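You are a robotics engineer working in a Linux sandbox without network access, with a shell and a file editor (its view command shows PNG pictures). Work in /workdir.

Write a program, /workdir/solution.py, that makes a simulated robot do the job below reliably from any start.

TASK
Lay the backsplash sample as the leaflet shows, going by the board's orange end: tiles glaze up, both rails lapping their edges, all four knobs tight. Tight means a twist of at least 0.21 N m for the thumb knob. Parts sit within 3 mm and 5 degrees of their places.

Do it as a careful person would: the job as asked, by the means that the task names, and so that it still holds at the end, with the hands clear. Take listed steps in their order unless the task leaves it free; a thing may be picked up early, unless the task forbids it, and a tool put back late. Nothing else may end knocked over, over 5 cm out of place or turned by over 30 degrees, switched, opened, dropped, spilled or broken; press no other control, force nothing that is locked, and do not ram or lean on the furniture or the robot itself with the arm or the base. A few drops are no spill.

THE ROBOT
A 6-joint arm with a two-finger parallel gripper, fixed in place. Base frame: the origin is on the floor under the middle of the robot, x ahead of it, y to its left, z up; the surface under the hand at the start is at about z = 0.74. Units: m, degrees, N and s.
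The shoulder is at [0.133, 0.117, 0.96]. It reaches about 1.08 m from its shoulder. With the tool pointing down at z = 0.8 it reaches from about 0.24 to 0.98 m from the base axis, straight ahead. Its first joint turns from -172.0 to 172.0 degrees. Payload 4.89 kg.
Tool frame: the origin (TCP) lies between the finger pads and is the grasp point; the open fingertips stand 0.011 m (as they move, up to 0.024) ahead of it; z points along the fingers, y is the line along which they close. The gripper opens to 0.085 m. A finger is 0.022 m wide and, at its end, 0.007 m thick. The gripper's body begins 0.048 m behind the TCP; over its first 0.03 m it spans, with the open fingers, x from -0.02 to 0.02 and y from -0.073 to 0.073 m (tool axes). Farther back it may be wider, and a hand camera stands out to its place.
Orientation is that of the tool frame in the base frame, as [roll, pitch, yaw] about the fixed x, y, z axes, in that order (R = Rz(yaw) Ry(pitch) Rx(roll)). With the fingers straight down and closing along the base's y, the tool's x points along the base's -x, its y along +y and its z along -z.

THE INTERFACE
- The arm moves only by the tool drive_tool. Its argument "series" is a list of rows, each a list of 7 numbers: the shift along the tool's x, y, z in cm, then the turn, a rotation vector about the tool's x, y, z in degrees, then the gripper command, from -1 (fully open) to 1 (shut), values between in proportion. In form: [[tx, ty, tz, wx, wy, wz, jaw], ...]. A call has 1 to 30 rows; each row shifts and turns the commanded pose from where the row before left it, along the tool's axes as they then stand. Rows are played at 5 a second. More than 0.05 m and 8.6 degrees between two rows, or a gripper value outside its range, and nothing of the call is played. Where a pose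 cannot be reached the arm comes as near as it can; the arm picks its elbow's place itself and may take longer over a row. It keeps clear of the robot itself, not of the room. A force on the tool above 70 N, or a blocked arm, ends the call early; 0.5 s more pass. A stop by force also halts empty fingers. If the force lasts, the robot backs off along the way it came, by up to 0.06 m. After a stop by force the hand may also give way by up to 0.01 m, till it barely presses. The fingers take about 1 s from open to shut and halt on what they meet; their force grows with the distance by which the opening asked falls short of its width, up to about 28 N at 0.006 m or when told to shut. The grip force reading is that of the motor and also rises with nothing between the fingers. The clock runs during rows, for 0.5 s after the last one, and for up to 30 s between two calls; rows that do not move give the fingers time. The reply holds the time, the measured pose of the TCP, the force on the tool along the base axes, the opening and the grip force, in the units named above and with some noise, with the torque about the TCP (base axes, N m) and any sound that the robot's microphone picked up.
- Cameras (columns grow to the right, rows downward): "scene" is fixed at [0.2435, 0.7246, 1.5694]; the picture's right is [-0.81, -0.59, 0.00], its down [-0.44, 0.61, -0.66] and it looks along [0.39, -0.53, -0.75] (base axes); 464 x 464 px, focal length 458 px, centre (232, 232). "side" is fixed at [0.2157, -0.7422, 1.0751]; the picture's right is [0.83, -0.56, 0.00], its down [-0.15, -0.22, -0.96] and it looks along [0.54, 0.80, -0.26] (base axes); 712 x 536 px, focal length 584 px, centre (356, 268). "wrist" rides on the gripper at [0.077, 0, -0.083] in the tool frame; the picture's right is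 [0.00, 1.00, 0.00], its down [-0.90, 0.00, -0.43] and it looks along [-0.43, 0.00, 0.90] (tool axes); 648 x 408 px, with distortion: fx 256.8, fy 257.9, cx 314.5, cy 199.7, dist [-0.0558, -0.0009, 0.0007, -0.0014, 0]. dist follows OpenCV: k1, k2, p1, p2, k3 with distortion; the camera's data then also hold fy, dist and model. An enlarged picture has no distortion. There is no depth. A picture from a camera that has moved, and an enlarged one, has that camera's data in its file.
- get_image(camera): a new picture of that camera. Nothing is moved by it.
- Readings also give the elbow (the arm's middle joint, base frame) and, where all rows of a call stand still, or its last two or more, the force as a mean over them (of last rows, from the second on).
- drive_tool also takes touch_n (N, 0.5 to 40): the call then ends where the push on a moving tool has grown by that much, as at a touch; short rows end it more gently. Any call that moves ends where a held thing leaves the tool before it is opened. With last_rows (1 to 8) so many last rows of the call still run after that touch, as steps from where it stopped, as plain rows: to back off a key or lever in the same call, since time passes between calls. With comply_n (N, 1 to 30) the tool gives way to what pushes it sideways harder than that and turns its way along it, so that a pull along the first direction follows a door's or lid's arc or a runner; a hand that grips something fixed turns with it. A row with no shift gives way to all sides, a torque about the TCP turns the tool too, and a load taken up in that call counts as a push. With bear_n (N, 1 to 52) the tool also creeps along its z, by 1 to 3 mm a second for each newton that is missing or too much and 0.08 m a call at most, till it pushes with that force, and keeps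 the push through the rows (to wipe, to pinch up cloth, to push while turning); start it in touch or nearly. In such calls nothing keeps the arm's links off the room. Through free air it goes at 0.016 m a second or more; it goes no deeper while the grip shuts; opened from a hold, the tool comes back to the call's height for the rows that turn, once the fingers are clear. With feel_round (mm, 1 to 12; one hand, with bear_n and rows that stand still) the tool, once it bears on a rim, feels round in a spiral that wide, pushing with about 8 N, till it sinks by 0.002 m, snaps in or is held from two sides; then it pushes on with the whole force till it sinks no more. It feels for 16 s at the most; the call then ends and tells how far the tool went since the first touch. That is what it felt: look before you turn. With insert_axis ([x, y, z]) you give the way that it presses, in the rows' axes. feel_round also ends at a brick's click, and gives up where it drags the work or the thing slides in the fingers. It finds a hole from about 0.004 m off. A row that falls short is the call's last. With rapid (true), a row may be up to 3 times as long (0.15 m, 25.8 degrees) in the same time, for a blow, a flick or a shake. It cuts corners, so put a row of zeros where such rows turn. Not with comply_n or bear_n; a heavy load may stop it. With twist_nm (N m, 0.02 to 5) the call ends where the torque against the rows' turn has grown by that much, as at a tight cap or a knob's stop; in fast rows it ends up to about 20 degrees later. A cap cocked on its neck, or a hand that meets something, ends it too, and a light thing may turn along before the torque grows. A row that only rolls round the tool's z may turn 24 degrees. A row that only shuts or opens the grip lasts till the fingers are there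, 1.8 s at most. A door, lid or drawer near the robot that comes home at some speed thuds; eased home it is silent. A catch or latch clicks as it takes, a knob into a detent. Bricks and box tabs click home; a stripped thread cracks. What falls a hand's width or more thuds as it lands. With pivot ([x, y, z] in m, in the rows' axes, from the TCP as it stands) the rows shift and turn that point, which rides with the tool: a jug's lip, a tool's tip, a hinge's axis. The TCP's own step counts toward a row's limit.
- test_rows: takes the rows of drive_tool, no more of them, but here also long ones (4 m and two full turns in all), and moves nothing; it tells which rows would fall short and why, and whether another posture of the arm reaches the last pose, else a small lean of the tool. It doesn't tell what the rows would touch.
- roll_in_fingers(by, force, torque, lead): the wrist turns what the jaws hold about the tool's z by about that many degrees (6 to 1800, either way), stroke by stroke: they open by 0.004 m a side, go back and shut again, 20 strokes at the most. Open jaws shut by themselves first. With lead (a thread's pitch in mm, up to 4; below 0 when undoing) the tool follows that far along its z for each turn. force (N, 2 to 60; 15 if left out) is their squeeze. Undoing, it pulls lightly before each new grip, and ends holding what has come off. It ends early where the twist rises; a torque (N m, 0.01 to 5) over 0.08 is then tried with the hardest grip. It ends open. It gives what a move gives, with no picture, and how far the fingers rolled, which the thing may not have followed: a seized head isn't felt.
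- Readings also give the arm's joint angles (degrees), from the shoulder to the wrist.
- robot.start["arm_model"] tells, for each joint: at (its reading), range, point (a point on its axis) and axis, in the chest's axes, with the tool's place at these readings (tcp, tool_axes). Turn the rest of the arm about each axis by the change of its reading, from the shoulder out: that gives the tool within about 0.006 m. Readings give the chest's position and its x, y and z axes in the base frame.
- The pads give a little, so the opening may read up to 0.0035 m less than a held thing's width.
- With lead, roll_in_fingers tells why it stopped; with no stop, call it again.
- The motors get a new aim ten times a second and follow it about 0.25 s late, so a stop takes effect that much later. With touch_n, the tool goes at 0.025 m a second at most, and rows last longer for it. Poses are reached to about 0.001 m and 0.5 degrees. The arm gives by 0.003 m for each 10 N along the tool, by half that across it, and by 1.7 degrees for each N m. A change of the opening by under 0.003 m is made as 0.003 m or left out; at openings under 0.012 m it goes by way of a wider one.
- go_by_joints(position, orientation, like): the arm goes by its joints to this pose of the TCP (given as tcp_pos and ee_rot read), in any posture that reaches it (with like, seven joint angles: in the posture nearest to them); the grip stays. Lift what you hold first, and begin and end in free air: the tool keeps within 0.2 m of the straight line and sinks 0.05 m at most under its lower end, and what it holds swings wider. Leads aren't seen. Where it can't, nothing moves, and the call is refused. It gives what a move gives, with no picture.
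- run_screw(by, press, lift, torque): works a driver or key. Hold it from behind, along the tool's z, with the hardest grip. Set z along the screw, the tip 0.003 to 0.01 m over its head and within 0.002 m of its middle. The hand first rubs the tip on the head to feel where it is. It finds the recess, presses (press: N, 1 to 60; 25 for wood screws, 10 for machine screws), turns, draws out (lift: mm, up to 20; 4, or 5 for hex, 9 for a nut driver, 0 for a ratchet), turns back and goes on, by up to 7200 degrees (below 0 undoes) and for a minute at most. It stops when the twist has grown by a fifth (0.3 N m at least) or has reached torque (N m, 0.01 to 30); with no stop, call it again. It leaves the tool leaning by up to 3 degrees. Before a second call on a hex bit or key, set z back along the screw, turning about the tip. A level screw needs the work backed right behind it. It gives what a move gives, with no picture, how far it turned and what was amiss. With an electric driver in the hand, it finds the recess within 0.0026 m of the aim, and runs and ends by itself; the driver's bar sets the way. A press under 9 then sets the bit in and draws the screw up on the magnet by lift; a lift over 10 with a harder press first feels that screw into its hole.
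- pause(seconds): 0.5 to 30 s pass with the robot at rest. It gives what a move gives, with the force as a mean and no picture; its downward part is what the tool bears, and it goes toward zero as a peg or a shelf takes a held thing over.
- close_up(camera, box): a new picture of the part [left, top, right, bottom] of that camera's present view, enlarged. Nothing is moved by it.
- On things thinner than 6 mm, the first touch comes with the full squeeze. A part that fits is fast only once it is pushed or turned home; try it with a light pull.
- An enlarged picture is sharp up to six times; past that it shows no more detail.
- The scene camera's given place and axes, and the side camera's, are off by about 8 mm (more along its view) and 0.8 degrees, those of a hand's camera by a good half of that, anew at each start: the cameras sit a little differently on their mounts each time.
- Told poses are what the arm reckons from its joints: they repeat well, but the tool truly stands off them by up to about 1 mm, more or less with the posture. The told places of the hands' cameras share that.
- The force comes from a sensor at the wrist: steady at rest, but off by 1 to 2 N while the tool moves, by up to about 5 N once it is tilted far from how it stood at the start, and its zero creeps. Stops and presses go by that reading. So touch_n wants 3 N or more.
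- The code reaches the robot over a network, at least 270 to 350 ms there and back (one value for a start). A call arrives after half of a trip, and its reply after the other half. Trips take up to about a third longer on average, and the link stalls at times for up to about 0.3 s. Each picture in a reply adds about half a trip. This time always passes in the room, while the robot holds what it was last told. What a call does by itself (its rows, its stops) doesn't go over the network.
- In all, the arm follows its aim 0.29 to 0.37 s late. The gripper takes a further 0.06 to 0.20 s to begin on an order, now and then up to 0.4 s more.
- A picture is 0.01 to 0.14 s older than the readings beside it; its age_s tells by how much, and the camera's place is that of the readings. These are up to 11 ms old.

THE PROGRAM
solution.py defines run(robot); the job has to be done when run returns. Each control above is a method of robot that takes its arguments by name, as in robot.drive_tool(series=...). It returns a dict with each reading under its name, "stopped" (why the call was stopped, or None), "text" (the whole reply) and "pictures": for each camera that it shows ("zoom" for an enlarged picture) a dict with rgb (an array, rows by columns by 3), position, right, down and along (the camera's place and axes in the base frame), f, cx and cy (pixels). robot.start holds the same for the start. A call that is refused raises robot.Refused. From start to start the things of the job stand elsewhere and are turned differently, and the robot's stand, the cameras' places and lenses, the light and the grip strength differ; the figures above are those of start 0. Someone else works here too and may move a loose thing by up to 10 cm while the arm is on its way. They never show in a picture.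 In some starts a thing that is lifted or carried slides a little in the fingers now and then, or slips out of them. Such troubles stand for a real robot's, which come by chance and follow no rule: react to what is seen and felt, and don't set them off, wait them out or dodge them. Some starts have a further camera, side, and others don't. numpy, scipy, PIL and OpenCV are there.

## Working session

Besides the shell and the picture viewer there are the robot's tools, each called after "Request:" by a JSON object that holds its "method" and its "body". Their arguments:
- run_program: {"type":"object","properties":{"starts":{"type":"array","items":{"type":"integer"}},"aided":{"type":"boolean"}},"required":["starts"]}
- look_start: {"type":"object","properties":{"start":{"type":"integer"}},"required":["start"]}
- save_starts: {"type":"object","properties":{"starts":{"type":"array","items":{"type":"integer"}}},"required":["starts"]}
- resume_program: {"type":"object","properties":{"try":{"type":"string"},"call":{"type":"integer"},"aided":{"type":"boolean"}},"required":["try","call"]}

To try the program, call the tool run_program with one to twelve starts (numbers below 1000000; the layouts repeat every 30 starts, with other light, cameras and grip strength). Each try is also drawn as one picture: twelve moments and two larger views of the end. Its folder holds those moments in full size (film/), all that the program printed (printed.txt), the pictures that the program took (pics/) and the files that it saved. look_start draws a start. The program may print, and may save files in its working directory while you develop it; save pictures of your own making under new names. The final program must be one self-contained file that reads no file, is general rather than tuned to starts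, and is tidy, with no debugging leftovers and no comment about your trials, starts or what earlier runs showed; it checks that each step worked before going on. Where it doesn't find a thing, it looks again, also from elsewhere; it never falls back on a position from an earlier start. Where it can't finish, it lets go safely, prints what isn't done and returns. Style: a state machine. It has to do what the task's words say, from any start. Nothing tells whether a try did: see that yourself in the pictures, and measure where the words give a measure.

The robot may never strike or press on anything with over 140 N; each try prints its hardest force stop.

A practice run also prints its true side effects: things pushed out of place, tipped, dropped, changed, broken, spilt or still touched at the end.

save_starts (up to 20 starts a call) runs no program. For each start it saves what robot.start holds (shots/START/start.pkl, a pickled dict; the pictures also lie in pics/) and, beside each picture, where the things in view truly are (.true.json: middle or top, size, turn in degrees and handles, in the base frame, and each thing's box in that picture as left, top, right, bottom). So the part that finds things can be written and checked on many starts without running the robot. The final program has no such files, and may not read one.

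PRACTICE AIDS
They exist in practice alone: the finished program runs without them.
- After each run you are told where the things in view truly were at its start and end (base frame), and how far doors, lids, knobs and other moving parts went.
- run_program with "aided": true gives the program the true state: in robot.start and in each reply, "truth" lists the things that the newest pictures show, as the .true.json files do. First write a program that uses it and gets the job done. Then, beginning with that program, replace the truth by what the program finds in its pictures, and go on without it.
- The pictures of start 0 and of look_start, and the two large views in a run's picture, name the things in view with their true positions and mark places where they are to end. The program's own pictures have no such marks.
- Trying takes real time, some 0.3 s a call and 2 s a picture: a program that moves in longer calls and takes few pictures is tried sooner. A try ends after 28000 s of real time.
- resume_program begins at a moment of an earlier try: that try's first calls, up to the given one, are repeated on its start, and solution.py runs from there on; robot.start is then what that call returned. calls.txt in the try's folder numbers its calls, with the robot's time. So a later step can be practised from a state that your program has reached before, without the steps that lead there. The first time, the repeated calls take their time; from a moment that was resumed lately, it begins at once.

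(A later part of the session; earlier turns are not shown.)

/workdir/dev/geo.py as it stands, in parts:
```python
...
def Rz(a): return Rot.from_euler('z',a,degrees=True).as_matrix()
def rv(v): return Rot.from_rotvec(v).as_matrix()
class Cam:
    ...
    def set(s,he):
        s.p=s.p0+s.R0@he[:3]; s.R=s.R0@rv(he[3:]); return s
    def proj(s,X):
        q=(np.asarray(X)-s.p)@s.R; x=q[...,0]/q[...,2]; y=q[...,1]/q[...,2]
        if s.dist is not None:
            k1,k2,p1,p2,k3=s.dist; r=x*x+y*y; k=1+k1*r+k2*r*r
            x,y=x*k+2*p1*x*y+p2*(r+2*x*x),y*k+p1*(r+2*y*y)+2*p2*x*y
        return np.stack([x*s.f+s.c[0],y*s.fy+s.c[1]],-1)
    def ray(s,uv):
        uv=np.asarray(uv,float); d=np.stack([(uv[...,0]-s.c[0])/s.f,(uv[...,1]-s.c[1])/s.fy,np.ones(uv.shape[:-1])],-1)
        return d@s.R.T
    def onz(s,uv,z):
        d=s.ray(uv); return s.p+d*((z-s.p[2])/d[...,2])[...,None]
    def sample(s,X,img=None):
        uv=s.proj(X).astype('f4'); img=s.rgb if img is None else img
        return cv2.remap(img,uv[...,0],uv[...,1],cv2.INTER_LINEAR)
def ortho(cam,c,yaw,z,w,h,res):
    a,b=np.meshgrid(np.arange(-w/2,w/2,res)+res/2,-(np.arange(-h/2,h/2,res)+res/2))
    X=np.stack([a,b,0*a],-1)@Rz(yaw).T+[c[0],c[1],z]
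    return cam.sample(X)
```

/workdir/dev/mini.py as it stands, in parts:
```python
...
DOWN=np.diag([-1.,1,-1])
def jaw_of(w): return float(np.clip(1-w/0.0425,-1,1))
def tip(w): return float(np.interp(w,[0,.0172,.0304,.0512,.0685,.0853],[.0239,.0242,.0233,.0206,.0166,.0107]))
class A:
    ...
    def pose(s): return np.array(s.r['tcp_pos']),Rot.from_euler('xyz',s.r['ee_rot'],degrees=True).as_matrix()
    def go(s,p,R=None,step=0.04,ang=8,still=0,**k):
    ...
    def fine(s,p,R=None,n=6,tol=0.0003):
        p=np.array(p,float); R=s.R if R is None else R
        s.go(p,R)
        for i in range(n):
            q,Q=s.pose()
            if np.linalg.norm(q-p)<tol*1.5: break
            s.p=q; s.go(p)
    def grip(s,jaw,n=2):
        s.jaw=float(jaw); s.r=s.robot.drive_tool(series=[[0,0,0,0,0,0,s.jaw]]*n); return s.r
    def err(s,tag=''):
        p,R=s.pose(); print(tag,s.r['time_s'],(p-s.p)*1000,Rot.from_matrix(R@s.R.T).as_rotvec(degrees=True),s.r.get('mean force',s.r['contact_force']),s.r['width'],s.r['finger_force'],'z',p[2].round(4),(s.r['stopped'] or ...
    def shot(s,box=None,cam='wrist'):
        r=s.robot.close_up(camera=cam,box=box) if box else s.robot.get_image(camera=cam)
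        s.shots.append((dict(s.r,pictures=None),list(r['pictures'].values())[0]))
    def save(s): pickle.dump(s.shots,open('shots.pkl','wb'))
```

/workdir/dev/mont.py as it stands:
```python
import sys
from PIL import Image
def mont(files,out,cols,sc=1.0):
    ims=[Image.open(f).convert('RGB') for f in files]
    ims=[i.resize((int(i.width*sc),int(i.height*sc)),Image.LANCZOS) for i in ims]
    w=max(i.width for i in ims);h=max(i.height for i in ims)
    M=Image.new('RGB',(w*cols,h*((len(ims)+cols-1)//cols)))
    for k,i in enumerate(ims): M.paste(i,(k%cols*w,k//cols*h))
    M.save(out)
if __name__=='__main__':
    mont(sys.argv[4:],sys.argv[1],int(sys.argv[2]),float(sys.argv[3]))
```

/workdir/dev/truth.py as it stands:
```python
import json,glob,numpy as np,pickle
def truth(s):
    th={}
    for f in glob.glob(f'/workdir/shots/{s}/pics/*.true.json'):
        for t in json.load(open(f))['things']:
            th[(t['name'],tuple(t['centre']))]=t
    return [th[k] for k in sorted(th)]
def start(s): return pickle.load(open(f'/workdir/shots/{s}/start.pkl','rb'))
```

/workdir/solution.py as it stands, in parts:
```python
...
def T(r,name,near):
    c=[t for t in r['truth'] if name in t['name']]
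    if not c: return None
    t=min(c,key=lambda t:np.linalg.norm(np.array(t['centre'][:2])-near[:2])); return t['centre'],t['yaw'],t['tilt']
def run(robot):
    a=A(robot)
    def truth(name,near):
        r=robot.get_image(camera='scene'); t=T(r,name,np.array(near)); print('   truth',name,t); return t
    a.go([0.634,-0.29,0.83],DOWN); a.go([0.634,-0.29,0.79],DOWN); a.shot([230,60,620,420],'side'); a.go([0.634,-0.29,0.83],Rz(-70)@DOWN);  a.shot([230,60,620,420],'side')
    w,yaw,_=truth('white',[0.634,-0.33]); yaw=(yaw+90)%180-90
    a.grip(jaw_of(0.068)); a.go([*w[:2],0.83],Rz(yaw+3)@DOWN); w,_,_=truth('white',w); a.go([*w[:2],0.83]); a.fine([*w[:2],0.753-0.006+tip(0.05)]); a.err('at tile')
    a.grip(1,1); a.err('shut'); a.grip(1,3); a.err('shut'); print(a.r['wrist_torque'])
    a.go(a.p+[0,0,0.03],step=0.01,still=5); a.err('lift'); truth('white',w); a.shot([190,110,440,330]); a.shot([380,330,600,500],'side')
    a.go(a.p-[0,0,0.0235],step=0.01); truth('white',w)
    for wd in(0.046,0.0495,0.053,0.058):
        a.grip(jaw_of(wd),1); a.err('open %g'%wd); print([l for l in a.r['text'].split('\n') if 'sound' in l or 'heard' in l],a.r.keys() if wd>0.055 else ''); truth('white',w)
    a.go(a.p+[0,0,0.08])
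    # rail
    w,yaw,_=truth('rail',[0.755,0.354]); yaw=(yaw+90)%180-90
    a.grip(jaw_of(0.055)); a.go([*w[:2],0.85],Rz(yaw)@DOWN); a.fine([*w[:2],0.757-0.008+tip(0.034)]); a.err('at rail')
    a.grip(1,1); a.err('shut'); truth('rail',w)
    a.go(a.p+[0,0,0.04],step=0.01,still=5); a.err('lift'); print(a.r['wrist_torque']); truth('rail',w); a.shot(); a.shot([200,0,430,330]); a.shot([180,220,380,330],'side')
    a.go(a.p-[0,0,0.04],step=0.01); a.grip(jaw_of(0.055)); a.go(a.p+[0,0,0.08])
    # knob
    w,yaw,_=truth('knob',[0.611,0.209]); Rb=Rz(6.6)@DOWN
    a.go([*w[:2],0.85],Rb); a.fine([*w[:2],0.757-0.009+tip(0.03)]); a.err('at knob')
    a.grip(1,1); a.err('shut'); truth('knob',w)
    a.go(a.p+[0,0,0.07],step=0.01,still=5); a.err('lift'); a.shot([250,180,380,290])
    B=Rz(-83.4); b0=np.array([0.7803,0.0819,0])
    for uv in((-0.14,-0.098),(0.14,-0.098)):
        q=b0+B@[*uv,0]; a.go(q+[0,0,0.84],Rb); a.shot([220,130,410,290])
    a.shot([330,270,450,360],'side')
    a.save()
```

View /tmp/m.png

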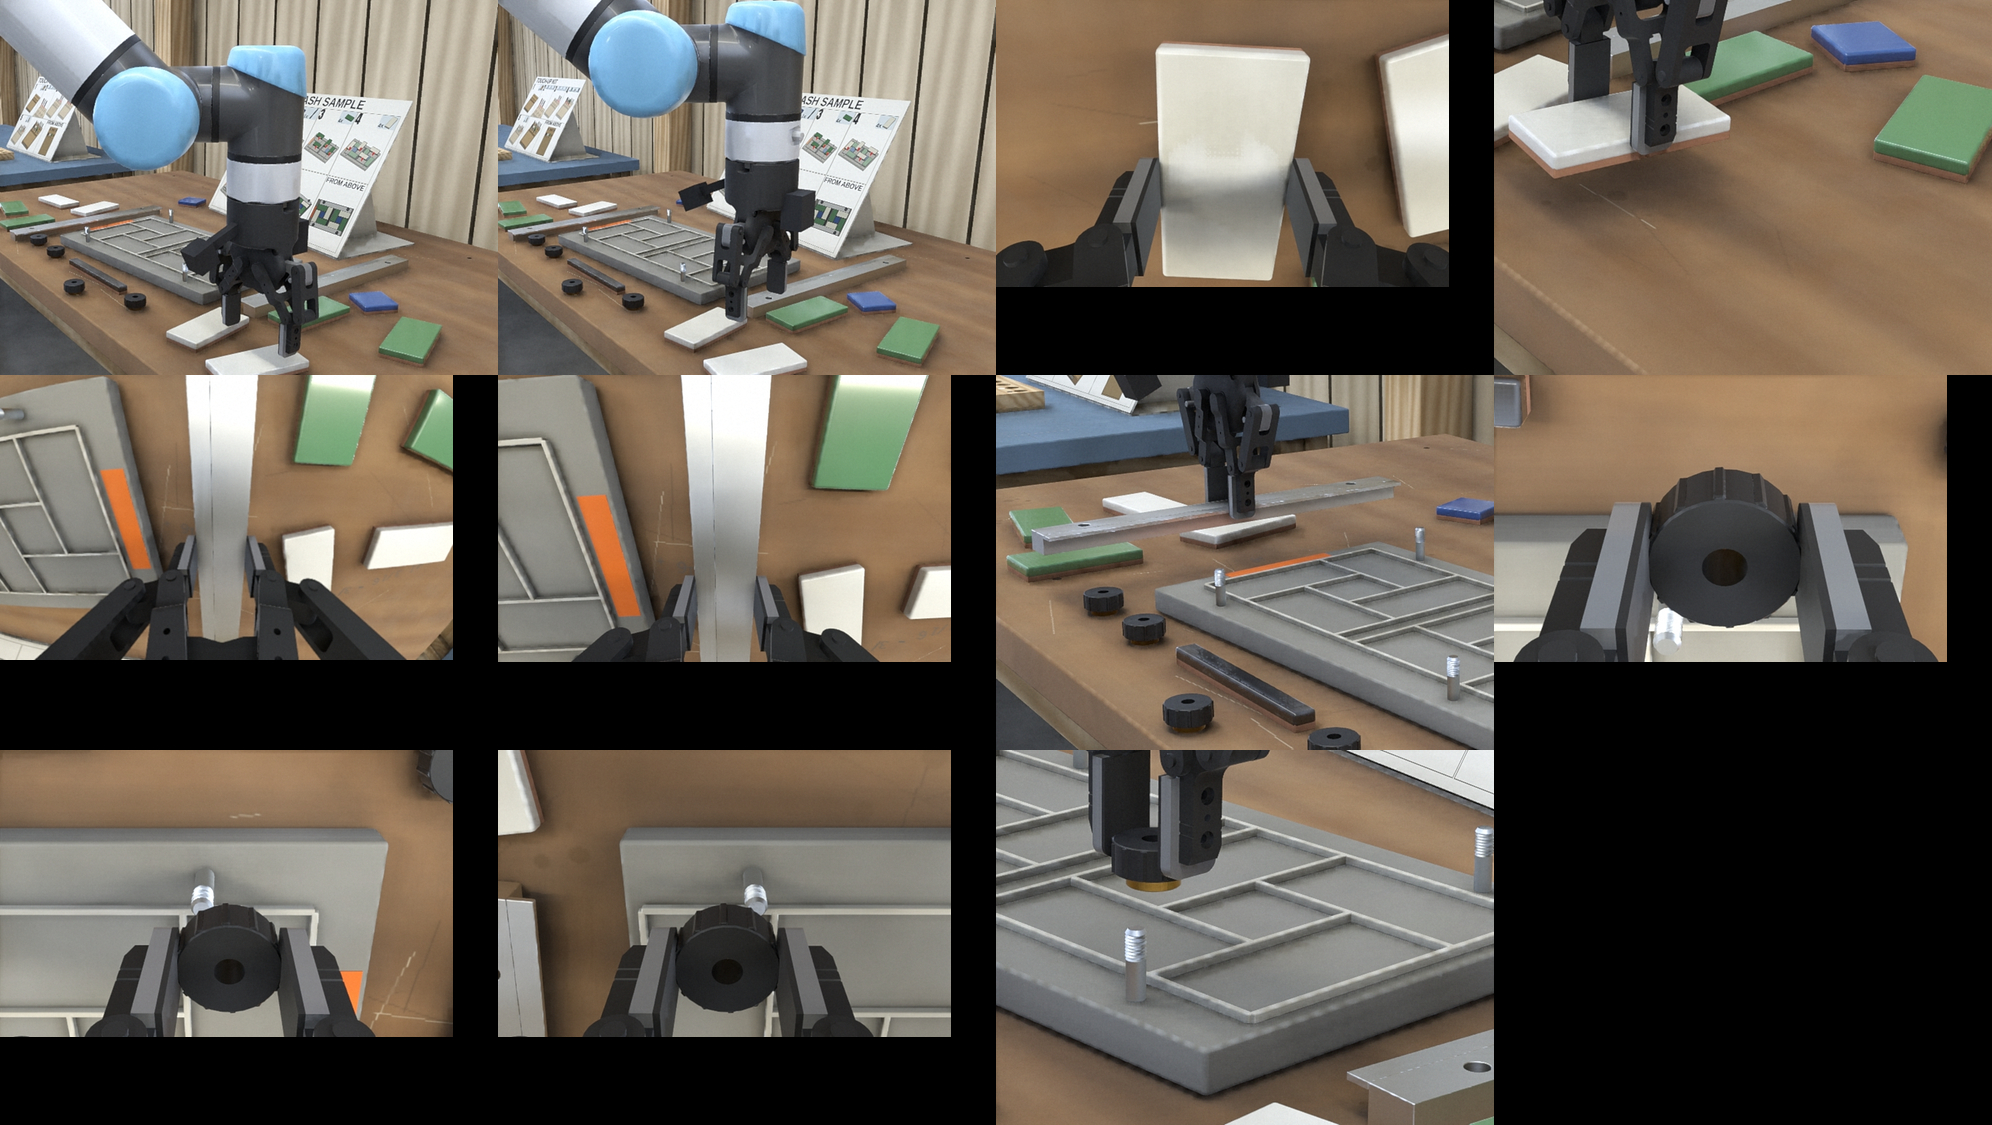

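```bash
cd /workdir; cat > /tmp/a.py <<'E'
import sys; sys.path.insert(0,'/workdir/dev')
from geo import *
x=np.load('/tmp/x0.npy')
sh=pickle.load(open('/workdir/runs/004_start0/shots_a.pkl','rb'))
c0=Cam(sh[0][1]); he=x[:6].copy(); he[:3]+=c0.R0.T@[0,0,0.764-x[8]]; print(he); np.save('/tmp/he0.npy',he)
def grid(im,res,step=0.01):
    im=im.copy(); h,w=im.shape[:2]
    for k in range(-10,11):
        a=int(round(w/2+k*step/res)); b=int(round(h/2+k*step/res))
        if 0<=a<w: im[::4,a]=(255,0,0) if k else (0,255,0)
        if 0<=b<h: im[b,::4]=(255,0,0) if k else (0,255,0)
    return im
yaw=np.degrees(x[11]); out=[]
for k,uv in((6,(0.13,-0.098)),(7,(0.13,0.098)),(4,(0.13,-0.098)),(10,(-0.13,-0.098))):
    c=Cam(sh[k][1],he); p=x[6:8]+(Rz(yaw)@[*uv,0])[:2]
    out.append(grid(ortho(c,p,yaw,0.788,0.04,0.04,0.0001),0.0001,0.005))
for k,uv,z in((6,(0.18,-0.11),0.76),(7,(0.18,0.11),0.76),(10,(-0.2,-0.11),0.76),(11,(-0.2,0.11),0.76)):
    c=Cam(sh[k][1],he); p=x[6:8]+(Rz(yaw)@[*uv,0])[:2]
    out.append(grid(ortho(c,p,yaw,z,0.04,0.04,0.0001),0.0001,0.005))
sh=pickle.load(open('/workdir/runs/005_start0/shots.pkl','rb'))
rc=np.array([0.755,0.354]); ry=2.5
for k,uv in((2,(-0.13,0)),(5,(0.13,0)),(5,(0.16,0))):
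    c=Cam(sh[k][1],he); p=rc+(Rz(ry)@[*uv,0])[:2]
    out.append(grid(ortho(c,p,ry,0.757,0.04,0.04,0.0001),0.0001,0.005))
c=Cam(sh[8][1],he); out.append(grid(ortho(c,(0.611,0.209),0,0.757,0.04,0.04,0.0001),0.0001,0.005))
cv2.imwrite('/tmp/m.png',np.vstack([np.hstack(out[i*4:i*4+4]) for i in range(3)])[...,::-1])
# leaflet corners by triangulation
import json
def J(n):
    p=json.load(open(f'/workdir/runs/002_start0/pics/{n}.json')); p['rgb']=None; return Cam(p)
side=J('001_zoom'); sc=J('000_scene')
def tri(a,ua,b,ub):
    A=np.zeros((3,3));r=np.zeros(3)
    for c,u in((a,ua),(b,ub)):
        d=c.ray(u); d/=np.linalg.norm(d); M=np.eye(3)-np.outer(d,d); A+=M; r+=M@c.p
    return np.linalg.solve(A,r)
print('top right',tri(side,(631,53),sc,(141,25)),'foot right',side.onz((405,530),0.74),sc.onz((188,129),0.74),'foot left',side.onz((14,378),0.74),sc.onz((67,207),0.74),'back',side.onz((636,487),0.74))
E
python3 /tmp/a.py
```

```text
[-0.0009  0.0006 -0.0043  0.0009 -0.0028 -0.0048]
top right [ 1.1406 -0.1068  1.0047] foot right [ 0.9779 -0.1015  0.74  ] [ 1.013  -0.1147  0.74  ] foot left [1.0019 0.2856 0.74  ] [1.0529 0.3154 0.74  ] back [ 1.1501 -0.126   0.74  ]
```

View /tmp/m.png

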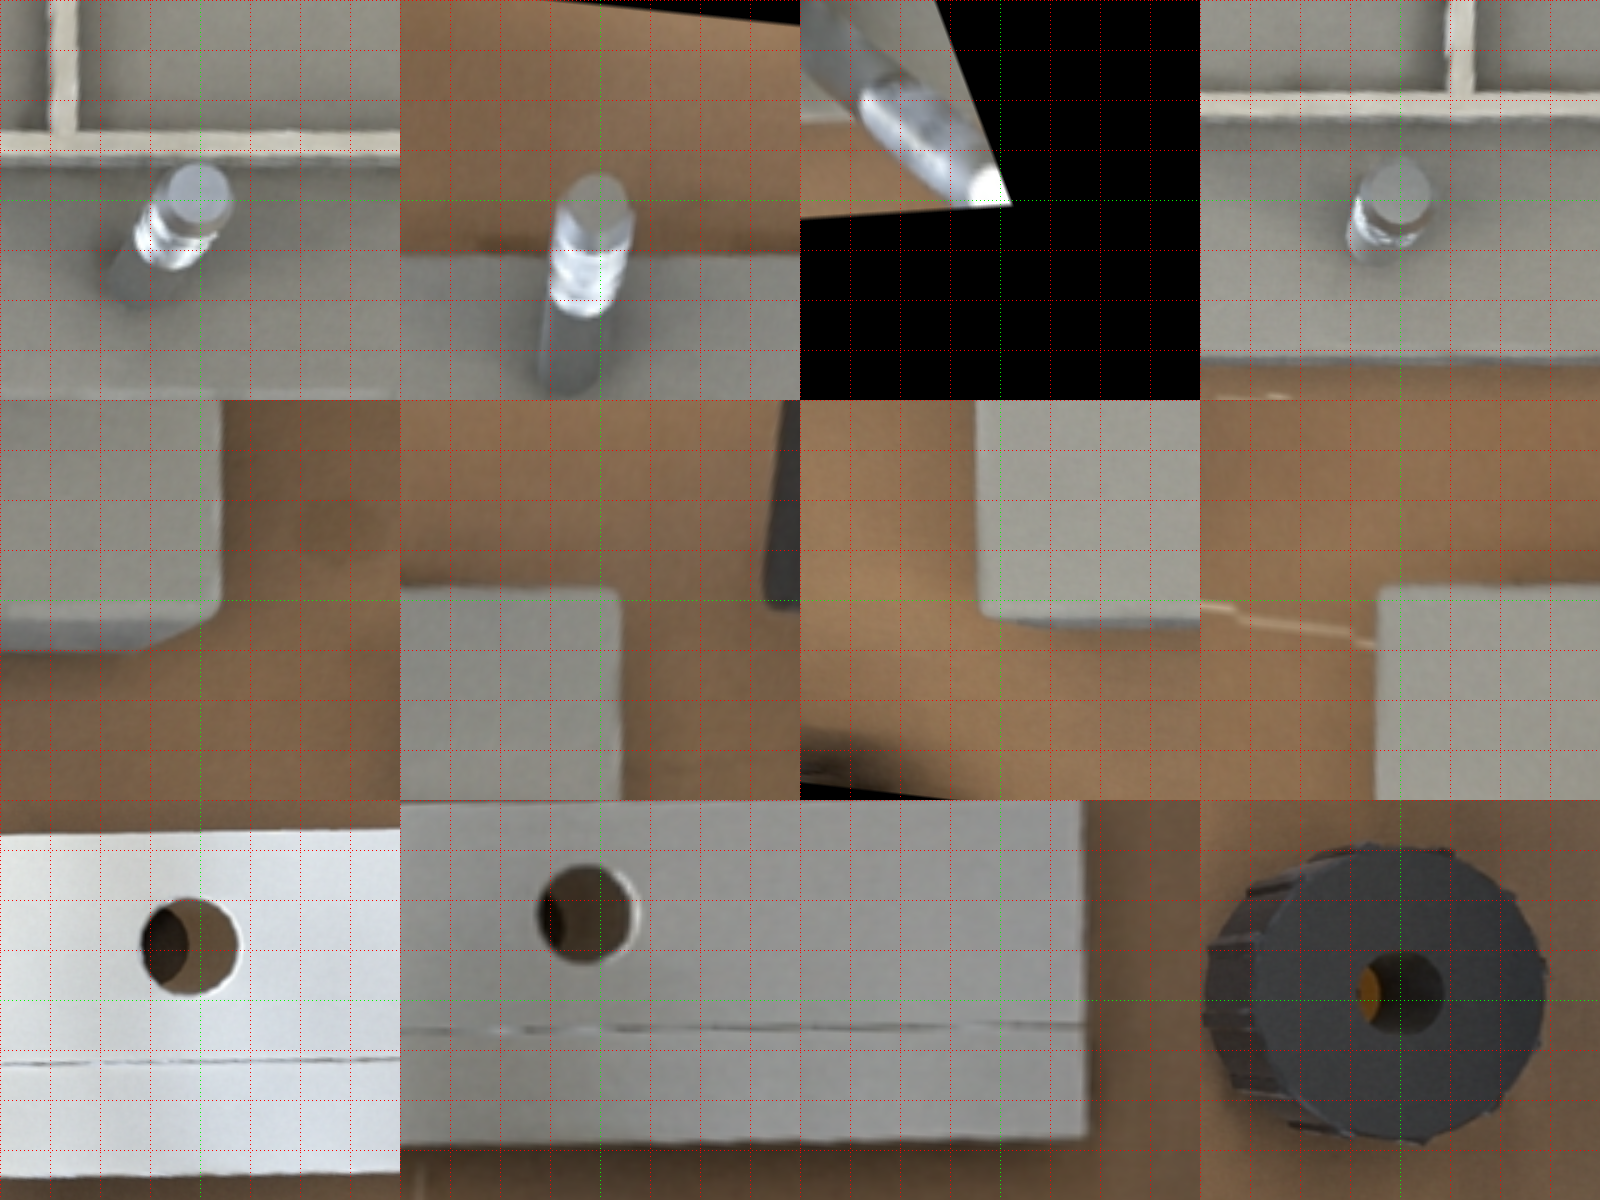

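```bash
cd /workdir; cat dev/mini.py > solution.py; cat >> solution.py <<'E'
def T(r,name,near):
    c=[t for t in r['truth'] if name in t['name']]
    if not c: return None
    t=min(c,key=lambda t:np.linalg.norm(np.array(t['centre'][:2])-near[:2])); return t['centre'],t['yaw'],t['tilt']
def run(robot):
    a=A(robot)
    def truth(name,near):
        r=robot.get_image(camera='scene'); t=T(r,name,np.array(near)); print('   truth',name,t); return t
    def yawto(y):
        for k in range(5):
            R=a.pose()[1]@DOWN; e=(y-np.degrees(np.arctan2(R[1,0],R[0,0]))+180)%360-180
            if abs(e)<0.11: break
            a.go(a.p,Rz(e)@a.R)
    a.go([0.634,-0.29,0.83],DOWN); a.go([0.634,-0.29,0.79],DOWN); a.go([0.634,-0.29,0.85],DOWN)
    B=Rz(-83.4); b0=np.array([0.7803,0.0819,0])
    w=np.array([0.7538,0.3544]); yaw=3.2
    a.grip(jaw_of(0.055)); a.go([*w[:2],0.85],Rz(yaw)@DOWN); truth('rail',w); yawto(yaw); a.fine([*w[:2],0.757-0.008+tip(0.034)]); a.err('at rail')
    a.grip(1,1); a.err('shut'); truth('rail',w)
    a.go(a.p+[0,0,0.07],step=0.01,still=5); a.err('lift')
    q=b0+B@[0,-0.092,0]; a.go(q+[0,0,0.84],Rz(96.6)@DOWN); a.fine(q+[0,0,0.806]); yawto(96.6); a.fine(q+[0,0,0.806]); a.err('over'); a.shot([230,250,480,380],'side'); a.shot([100,0,530,330]); truth('rail',q)
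    a.go(a.p-[0,0,0.02],step=0.001,touch_n=4); a.err('down'); truth('rail',q); print(a.r['wrist_torque'])
    a.grip(jaw_of(0.042),1); a.go(a.p+[0,0,0.06]); truth('rail',q); a.shot([230,250,480,380],'side')
    w,yaw,_=truth('knob',[0.611,0.209]); Rb=Rz(6.6)@DOWN
    a.grip(jaw_of(0.05)); a.go([*w[:2],0.85],Rb); a.fine([0.6108,0.2095,0.757-0.009+tip(0.03)]); a.err('at knob')
    a.grip(1,1); a.err('shut'); truth('knob',w)
    a.go(a.p+[0,0,0.07],step=0.01,still=5); a.err('lift')
    q=b0+B@[0.13,-0.0975,0]; a.go(q+[0,0,0.84]); a.fine(q+[0,0,0.8225]); a.shot([370,270,460,340],'side'); a.shot([250,180,380,290])
    a.go(a.p-[0,0,0.02],step=0.001,touch_n=4); a.err('down'); truth('knob',q); a.shot([370,270,460,340],'side')
    a.go(a.p-[0,0,0.001],still=3); a.err('press'); print(a.r['joint angles'])
    for by in(90,360,1800,1800):
        a.r=robot.roll_in_fingers(by=by,force=15,torque=0.3,lead=1.25); print(a.r['text'].replace('\n',' | ')[:700]); truth('knob',q); a.shot([370,270,460,340],'side')
    a.p,a.R=a.pose(); a.jaw=jaw_of(0.05); a.go(a.p+[0,0,0.06])
    a.save()
E
```

```text
(no output)
```

Request:
{"method": "run_program", "body": {"starts": [0], "aided": true}}

```text
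start 0: the program ran to its end; ended at 260 s after 69 calls; force stops 0; side effects: none; picture: runs/008_start0/film.png
truly, at the start (base frame, m): tile sample board middle [0.78, 0.091, 0.764], turned -84.0 degrees; black liner tile middle [0.619, 0.07, 0.746], turned 2.0 degrees; blue square tile middle [1.034, 0.387, 0.746], turned 115.0 degrees; green long tile middle [0.645, 0.433, 0.746], turned 1.0 degrees; green long tile middle [0.664, 0.563, 0.746], turned -102.0 degrees; white long tile middle [0.814, 0.455, 0.746], turned 17.0 degrees; white long tile middle [0.776, 0.569, 0.746], turned 97.0 degrees; blue square tile middle [0.887, -0.248, 0.746], turned -115.0 degrees; white long tile middle [0.647, -0.184, 0.746], turned 12.0 degrees; white long tile middle [0.634, -0.29, 0.746], turned 170.0 degrees; green long tile middle [0.785, -0.225, 0.746], turned 0.0 degrees; green long tile middle [0.829, -0.35, 0.746], turned -158.0 degrees; edge rail middle [0.755, 0.354, 0.748], turned -177.0 degrees; edge rail middle [0.894, -0.165, 0.748], turned 1.0 degrees; thumb knob middle [0.614, 0.292, 0.748], turned -99.0 degrees; thumb knob middle [0.611, 0.209, 0.748], turned -170.0 degrees
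truly, at the end (base frame, m): tile sample board middle [0.78, 0.091, 0.764], turned -83.0 degrees; black liner tile middle [0.619, 0.07, 0.746], turned 2.0 degrees; blue square tile middle [1.034, 0.387, 0.746], turned 115.0 degrees; green long tile middle [0.645, 0.433, 0.746], turned 1.0 degrees; green long tile middle [0.664, 0.563, 0.746], turned -102.0 degrees; white long tile middle [0.814, 0.455, 0.746], turned 17.0 degrees; white long tile middle [0.776, 0.569, 0.746], turned 97.0 degrees; blue square tile middle [0.887, -0.248, 0.746], turned -115.0 degrees; white long tile middle [0.647, -0.184, 0.746], turned 12.0 degrees; white long tile middle [0.634, -0.29, 0.746], turned 170.0 degrees; green long tile middle [0.785, -0.225, 0.746], turned 0.0 degrees; green long tile middle [0.829, -0.35, 0.746], turned -158.0 degrees; edge rail middle [0.689, 0.071, 0.768], turned -83.0 degrees; edge rail middle [0.894, -0.165, 0.748], turned 1.0 degrees; thumb knob middle [0.614, 0.292, 0.748], turned -99.0 degrees; thumb knob middle [0.699, -0.06, 0.785], turned 159.0 degrees
.0, 0)
lift 61.6 [-0.1   0.    0.27] [-0. -0.  0.] [0.52, 0.08, -0.58] 0.0295 27.9 z 0.8416 
down 75.8 [-0.19 -0.36  0.  ] [-0. -0.  0.] [1.1, 0.1, -2.2] 0.0295 27.5 z 0.8156 stopped in row 9: the force on the tool changed by as much a
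   truth knob ([0.699, -0.06, 0.793], -170.0, 0)
press 78.5 [-0.19 -0.36  0.9 ] [-0. -0.  0.] [0.22, 0.34, 0.02] 0.0295 27.6 z 0.8155 
[-17.3, 33.1, 0.0, 98.1, 131.2, 90.0, -24.0]
time_s: 86.6 | tcp_pos: [0.6986, -0.0584, 0.8153] | ee_rot: [-180.0, 0.0, 96.5] | contact_force: [0.1, 0.2, 0.0] | mean force: [0.09, 0.18, -0.04] | wrist_torque: [-0.03, -0.02, 0.0] | width: 0.0444 | finger_force: 0.1 | joint angles: [-17.3, 33.2, 0.0, 98.1, 131.2, 90.0, 66.2] | elbow: [0.284, -0.0621, 1.316] | chest position: [0.0001, 0.0, 0.9597] | chest axes: [[1.0, 0.0, 0.0], [0.0, 1.0, 0.0], [0.0, 0.0, 1.0]] | fingers rolled: 90.0 | strokes: 2
   truth knob ([0.699, -0.06, 0.792], 100.0, 0)
time_s: 118.1 | tcp_pos: [0.6988, -0.0589, 0.8146] | ee_rot: [179.8, 0.0, 97.2] | contact_force: [-0.1, 0.1, -0.4] | mean force: [-0.05, 0.24, -0.18] | wrist_torque: [-0.02, -0.03, -0.01] | width: 0.0444 | finger_force: 0.1 | joint angles: [-17.4, 33.2, 0.0, 98.3, 131.7, 89.9, 65.4] | elbow: [0.2841, -0.063, 1.3161] | chest position: [0.0001, 0.0, 0.9597] | chest axes: [[1.0, 0.0, 0.0], [0.0, 1.0, 0.0], [0.0, 0.0, 1.0]] | fingers rolled: 360.0 | strokes: 4
   truth knob ([0.699, -0.06, 0.791], 101.0, 0)
time_s: 185.7 | tcp_pos: [0.6985, -0.0587, 0.8126] | ee_rot: [179.6, 0.4, 7.5] | contact_force: [-0.1, 0.2, 0.2] | mean force: [-0.02, 0.26, 0.14] | wrist_torque: [-0.04, -0.01, -0.02] | width: 0.0444 | finger_force: 0.0 | joint angles: [-17.1, 33.5, 0.0, 98.0, 131.3, 90.5, 155.4] | elbow: [0.286, -0.062, 1.3139] | chest position: [0.0001, 0.0, 0.9597] | chest axes: [[1.0, 0.0, 0.0], [0.0, 1.0, 0.0], [0.0, 0.0, 1.0]] | fingers rolled: 990.0 | strokes: 7
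   truth knob ([0.699, -0.06, 0.788], -168.0, 0)
time_s: 257.5 | tcp_pos: [0.699, -0.0589, 0.8113] | ee_rot: [-179.3, 0.1, 137.8] | contact_force: [0.3, -0.2, 0.2] | mean force: [0.31, -0.03, 0.2] | wrist_torque: [0.03, 0.05, 0.0] | width: 0.0448 | finger_force: 0.2 | joint angles: [-17.1, 33.7, 0.0, 97.9, 131.4, 90.6, 25.1] | elbow: [0.2867, -0.0622, 1.314] | chest position: [0.0001, 0.0, 0.9597] | chest axes: [[1.0, 0.0, 0.0], [0.0, 1.0, 0.0], [0.0, 0.0, 1.0]] | fingers rolled: 740.0 | strokes: 7 | stopped: the twist at the wrist rose to the torque asked for
   truth knob ([0.699, -0.06, 0.785], 159.0, 0)
```

```bash
cd /workdir; R=$(ls -d runs/* | tail -1); python3 dev/mont.py /tmp/m.png 4 0.65 $(ls $R/pics/*zoom.png); cat $R/printed.txt | cut -c1-750
```

```text
   truth rail ([0.755, 0.354, 0.748], -177.0, 0)
at rail 24.6 [-0.1   0.2  -0.23] [-0.01  0.1  -0.2 ] [0.2, 0.2, 0.0] 0.0552 0.2 z 0.7716 
shut 26.4 [0.   0.   0.07] [-0.  -0.  -0.2] [0.19, 0.18, 0.19] 0.0344 28.4 z 0.7719 
   truth rail ([0.755, 0.354, 0.748], -177.0, 0)
lift 30.2 [-0.3   0.   -0.13] [-0.01  0.1  -0.2 ] [0.14, -0.06, -2.06] 0.0344 27.7 z 0.8417 
over 37.1 [ 0.39 -0.13  0.  ] [ 0.11 -0.09 -0.1 ] [0.49, 0.14, -1.58] 0.0344 27.7 z 0.806 
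   truth rail ([0.689, 0.071, 0.782], -83.0, 0)
down 42.9 [-0.01  0.07  0.  ] [ 0.1   0.01 -0.1 ] [0.4, 0.0, 0.2] 0.0344 28.2 z 0.7919 stopped in row 18: the force on the tool changed by as much 
   truth rail ([0.689, 0.071, 0.768], -83.0, 0)
[0.01, 0.02, -0.01]
   truth rail ([0.689, 0.071, 0.768], -83.0, 0)
   truth knob ([0.611, 0.209, 0.748], -170.0, 0)
at knob 56.0 [-0.2  -0.3  -0.13] [-0. -0.  0.] [0.0, 0.2, 0.0] 0.05 0.1 z 0.7712 
shut 57.8 [-0.2  -0.3  -0.03] [-0. -0.  0.] [0.01, 0.16, -0.01] 0.0295 28.1 z 0.7713 
   truth knob ([0.611, 0.209, 0.749], -170.0, 0)
lift 61.6 [-0.1   0.    0.27] [-0. -0.  0.] [0.52, 0.08, -0.58] 0.0295 27.9 z 0.8416 
down 75.8 [-0.19 -0.36  0.  ] [-0. -0.  0.] [1.1, 0.1, -2.2] 0.0295 27.5 z 0.8156 stopped in row 9: the force on the tool changed by as much a
   truth knob ([0.699, -0.06, 0.793], -170.0, 0)
press 78.5 [-0.19 -0.36  0.9 ] [-0. -0.  0.] [0.22, 0.34, 0.02] 0.0295 27.6 z 0.8155 
[-17.3, 33.1, 0.0, 98.1, 131.2, 90.0, -24.0]
time_s: 86.6 | tcp_pos: [0.6986, -0.0584, 0.8153] | ee_rot: [-180.0, 0.0, 96.5] | contact_force: [0.1, 0.2, 0.0] | mean force: [0.09, 0.18, -0.04] | wrist_torque: [-0.03, -0.02, 0.0] | width: 0.0444 | finger_force: 0.1 | joint angles: [-17.3, 33.2, 0.0, 98.1, 131.2, 90.0, 66.2] | elbow: [0.284, -0.0621, 1.316] | chest position: [0.0001, 0.0, 0.9597] | chest axes: [[1.0, 0.0, 0.0], [0.0, 1.0, 0.0], [0.0, 0.0, 1.0]] | fingers rolled: 90.0 | strokes: 2
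   truth knob ([0.699, -0.06, 0.792], 100.0, 0)
time_s: 118.1 | tcp_pos: [0.6988, -0.0589, 0.8146] | ee_rot: [179.8, 0.0, 97.2] | contact_force: [-0.1, 0.1, -0.4] | mean force: [-0.05, 0.24, -0.18] | wrist_torque: [-0.02, -0.03, -0.01] | width: 0.0444 | finger_force: 0.1 | joint angles: [-17.4, 33.2, 0.0, 98.3, 131.7, 89.9, 65.4] | elbow: [0.2841, -0.063, 1.3161] | chest position: [0.0001, 0.0, 0.9597] | chest axes: [[1.0, 0.0, 0.0], [0.0, 1.0, 0.0], [0.0, 0.0, 1.0]] | fingers rolled: 360.0 | strokes: 4
   truth knob ([0.699, -0.06, 0.791], 101.0, 0)
time_s: 185.7 | tcp_pos: [0.6985, -0.0587, 0.8126] | ee_rot: [179.6, 0.4, 7.5] | contact_force: [-0.1, 0.2, 0.2] | mean force: [-0.02, 0.26, 0.14] | wrist_torque: [-0.04, -0.01, -0.02] | width: 0.0444 | finger_force: 0.0 | joint angles: [-17.1, 33.5, 0.0, 98.0, 131.3, 90.5, 155.4] | elbow: [0.286, -0.062, 1.3139] | chest position: [0.0001, 0.0, 0.9597] | chest axes: [[1.0, 0.0, 0.0], [0.0, 1.0, 0.0], [0.0, 0.0, 1.0]] | fingers rolled: 990.0 | strokes: 7
   truth knob ([0.699, -0.06, 0.788], -168.0, 0)
time_s: 257.5 | tcp_pos: [0.699, -0.0589, 0.8113] | ee_rot: [-179.3, 0.1, 137.8] | contact_force: [0.3, -0.2, 0.2] | mean force: [0.31, -0.03, 0.2] | wrist_torque: [0.03, 0.05, 0.0] | width: 0.0448 | finger_force: 0.2 | joint angles: [-17.1, 33.7, 0.0, 97.9, 131.4, 90.6, 25.1] | elbow: [0.2867, -0.0622, 1.314] | chest position: [0.0001, 0.0, 0.9597] | chest axes: [[1.0, 0.0, 0.0], [0.0, 1.0, 0.0], [0.0, 0.0, 1.0]] | fingers rolled: 740.0 | strokes: 7 | stopped: the twist at the wrist rose to the torque asked for
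   truth knob ([0.699, -0.06, 0.785], 159.0, 0)
```

View /tmp/m.png

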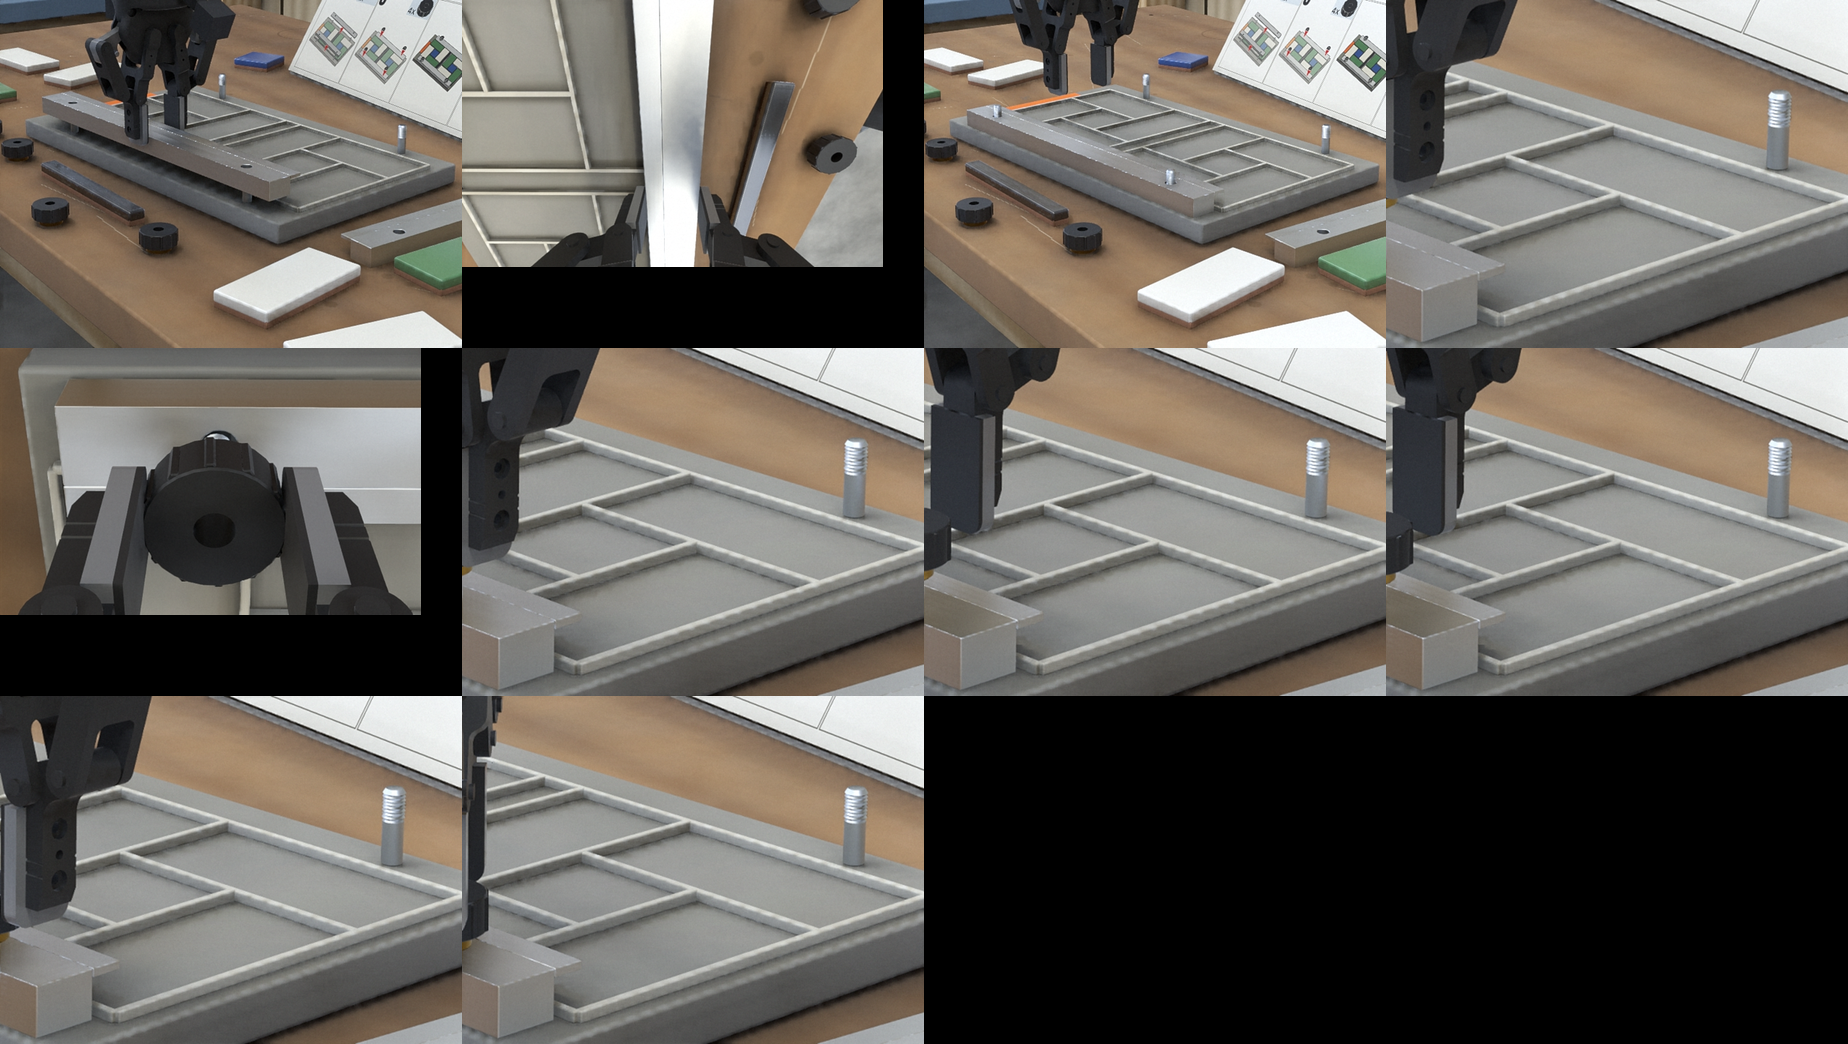

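```bash
cd /workdir; ls -la --time-style=full-iso runs/008_start0 | head; cat > /tmp/a.py <<'E'
import sys; sys.path.insert(0,'/workdir/dev')
from geo import *
from truth import *
sh=pickle.load(open('/workdir/runs/004_start0/shots_a.pkl','rb'))
for r,p in sh[:6]:
    R=Rot.from_euler('xyz',r['ee_rot'],degrees=True).as_matrix()
    print(R.T@(p['position']-r['tcp_pos'])*1000,R.T@p['along'],R.T@p['right'],p['f'],p['cx'],p['cy'])
cams=[Cam(p) for r,p in sh]
a,b,c,d,e,f=10.5,65.5,120.5,175.5,27.5,82.5
L=[((-d,f),(d,f)),((-d,-f),(d,-f))]
for s in(-1,1): L+=[((s*a,-f),(s*a,f)),((s*d,-f),(s*d,f)),((s*b,-e),(s*b,f)),((s*c,-f),(s*c,e)),((s*b,e),(s*d,e)),((s*a,-e),(s*c,-e))]
L=np.array(L)/1000; P0=[];N0=[]
for l in L:
    n=int(np.linalg.norm(l[1]-l[0])/0.003); t=(np.arange(n)+.5)/n; T=(l[1]-l[0])/np.linalg.norm(l[1]-l[0]); P0+=[[*(l[0]+(l[1]-l[0])*k),0] for k in t]; N0+=[[-T[1],T[0],0]]*n
P0=np.array(P0);N0=np.array(N0)
x=np.r_[np.load('/tmp/he0.npy'),np.load('/tmp/x0.npy')[6:12],0,0,0,0]; x[8]=0.764
def pts(x):
    R=rv([x[9],x[10],0])@rv([0,0,x[11]]); return P0@R.T+x[6:9],N0@R.T,R
obs=[]
for c in cams:
    c.set(x[:6]); P,N,R=pts(x); s=np.arange(-0.005,0.005,0.00005)
    X=P[:,None]+N[:,None]*s[None,:,None]; uv=c.proj(X); ok=((uv>2)&(uv<[645,408])).all((1,2))
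    D=gaussian_filter1d(c.sample(X,c.rgb.astype('f4').mean(2)),4,axis=1,order=1)
    kl=50+D[:,50:90].argmax(1); kr=110+D[:,110:150].argmin(1); r=np.arange(len(kl))
    ok&=(D[r,kl]>0.8)&(D[r,kr]<-0.8)&(abs((kr-kl)*0.05-2.9)<0.4)
    obs.append((ok,c.proj(P+N*((s[kl]+s[kr])/2)[:,None])[ok])); c.k=(c.f,c.c.copy())
for free in([],[12],[13],[12,13],[12,13,14,15]):
    idx=[0,1,2,3,4,5,6,7,9,10,11]+free
    def res(y):
        z=x.copy(); z[idx]=y; out=[]; P,N,R=pts(z)
        for c,(ok,uv) in zip(cams,obs):
            c.set(z[:6]); c.f=c.k[0]*(1+z[12]); c.fy=c.f*(1+z[13]); c.c=c.k[1]+z[14:16]; d=c.ray(uv); n=R[:,2]; Q=c.p+d*(((z[6:9]-c.p)@n)/(d@n))[:,None]
            out.append(((Q-P[ok])*N[ok]).sum(1)*1000)
        return np.concatenate(out)
    o=least_squares(res,x[idx],loss='soft_l1',f_scale=0.2,x_scale='jac'); print(free,o.x[:3]*1000,np.degrees(o.x[3:6]),np.degrees(o.x[8:10]),o.x[11:],np.sqrt(np.mean(np.clip(o.fun,-.5,.5)**2)))
def poly(t):
    a,b=t['size'][:2]; s=np.array([[a,b],[-a,b],[-a,-b],[a,-b]])/2
    if 'knob' in t['name']: an=np.linspace(0,6.28,16); s=0.015*np.c_[np.cos(an),np.sin(an)]
    return (s@Rz(t['yaw'])[:2,:2].T+t['centre'][:2]).astype('f4')
for s in range(30):
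    T=truth(s); g=[]
    for i,p in enumerate(T):
        for q in T[:i]:
            d=min(-cv2.pointPolygonTest(poly(A),tuple(map(float,v)),True) for A,B in((p,q),(q,p)) for v in poly(B))
            if d<0.02: g.append(f"{p['name'][:5]}-{q['name'][:5]} {d*1000:.0f}")
    print(s,g,end='; ')
E
python3 /tmp/a.py
cat dev/mini.py > solution.py; cat >> solution.py <<'E'
def run(robot):
    a=A(robot); rng=np.random.default_rng(0)
    def row(d,w=0): return [*map(float,a.R.T@np.array(d)*100),0,0,float(w),-1.]
    for c in (np.array([0.70,0.091,0.83]),np.array([0.95,0.15,0.83])):
        a.go(c,DOWN,still=2); a.err('first')
        for name,hop,w,n,z in(('diag2',[0.002,0.002,0.002],1,1,1),('diag2slow',[0.002,0.002,0.002],1,4,1),('up3',[0,0,0.003],0,1,1),('diag2still3',[0.002,0.002,0.002],1,1,3)):
            E=[];hop=np.array(hop)
            for k in range(8):
                d=rng.normal(size=3)*0.0005*[1,1,0]; a.p=a.p+d
                a.r=robot.drive_tool(series=[row(hop+d,w),row([0,0,0])]+[row(-hop/n,-w/n)]*n+[row([0,0,0])]*z)
                p,R=a.pose(); E.append(np.r_[(p-a.p)*1000,Rot.from_matrix(R@a.R.T).as_rotvec(degrees=True)])
                if k==7: a.grip(-1,5); print('   drift',(a.pose()[0]-p)*1000)
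            print(name,np.mean(E,0),np.std(E,0))
E
```

```text
total 11908
drwxr-xr-x 4 agent agent     4096 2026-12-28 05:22:33.650439369 +0000 .
drwxr-xr-x 8 agent agent     4096 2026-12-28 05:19:11.882448430 +0000 ..
-rw-r--r-- 1 agent agent     1434 1970-01-01 00:00:00.000000000 +0000 calls.txt
drwxr-xr-x 2 agent agent     4096 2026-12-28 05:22:33.634439370 +0000 film
-rw-r--r-- 1 agent agent  1371831 1970-01-01 00:00:00.000000000 +0000 film.png
drwxr-xr-x 2 agent agent     4096 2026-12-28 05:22:25.768236467 +0000 pics
-rw-r--r-- 1 agent agent     3528 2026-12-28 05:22:25.058439755 +0000 printed.txt
-rw-r--r-- 1 agent agent 10788781 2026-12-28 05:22:26.658439683 +0000 shots.pkl
-rw-r--r-- 1 agent agent     4644 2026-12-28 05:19:11.886948862 +0000 solution.py
[ 76.7452  -0.0663 -82.9662] [-0.4302  0.0003  0.9028] [-0.0006  1.     -0.0007] 484.7 302.7 279.2
[ 76.8452  -0.1111 -83.0659] [-0.43    0.001   0.9029] [ 0.0003  1.     -0.001 ] 484.7 302.7 279.2
[ 77.1615  -0.2866 -82.7698] [-0.4317  0.0001  0.902 ] [-0.001   1.0001 -0.0006] 484.7 302.7 279.2
[ 76.9927   0.0533 -83.132 ] [-0.43   -0.001   0.9028] [-0.0003  1.      0.001 ] 484.7 302.7 279.2
[ 76.8548  -0.0705 -82.9038] [-0.4313 -0.0009  0.9022] [0.0003 1.     0.0012] 484.7 302.7 279.2
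[ 76.6107  -0.0684 -83.0679] [-0.4288  0.0006  0.9034] [ 0.0003  1.     -0.0006] 484.7 302.7 279.2
[] [-0.8376  0.6143 -4.4351] [ 0.0709 -0.1705 -0.2881] [0.0383 0.083 ] [] 0.13882274037735556
[12] [-0.8382  0.6903 -4.0191] [ 0.0946 -0.1707 -0.2871] [0.0375 0.0829] [-0.0022] 0.13833679046229552
[13] [-0.8329  0.4755 -4.4747] [ 0.0324 -0.172  -0.287 ] [0.0398 0.0798] [0.0008] 0.13807934839489233
[12, 13] [-0.8337  0.5142 -4.3479] [ 0.0439 -0.1719 -0.2869] [0.0394 0.0801] [-0.0007  0.0007] 0.1380309902740081
[12, 13, 14, 15] [-0.9881  0.1496 -3.0309] [ 0.2813 -0.1981 -0.2799] [0.0431 0.0814] [-0.0074  0.0016 -0.607  -2.9103] 0.1346066100800624
0 ['green-blue  19', 'green-edge  15']; 1 ['white-white 17']; 2 ['tile -edge  17']; 3 ['white-green 20']; 4 ['green-edge  16', 'tile -edge  19']; 5 ['green-edge  20']; 6 []; 7 ['white-edge  18']; 8 ['white-white 18']; 9 ['green-green 19', 'tile -edge  14']; 10 []; 11 ['green-edge  19', 'white-edge  19']; 12 []; 13 ['white-green 18']; 14 ['green-blue  15', 'white-edge  19']; 15 ['tile -edge  18', 'tile -edge  16']; 16 []; 17 []; 18 []; 19 []; 20 []; 21 ['tile -edge  17']; 22 ['tile -edge  19']; 23 []; 24 []; 25 []; 26 ['tile -black 17', 'tile -edge  17']; 27 []; 28 ['tile -edge  16']; 29 ['tile -edge  15']; 
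```

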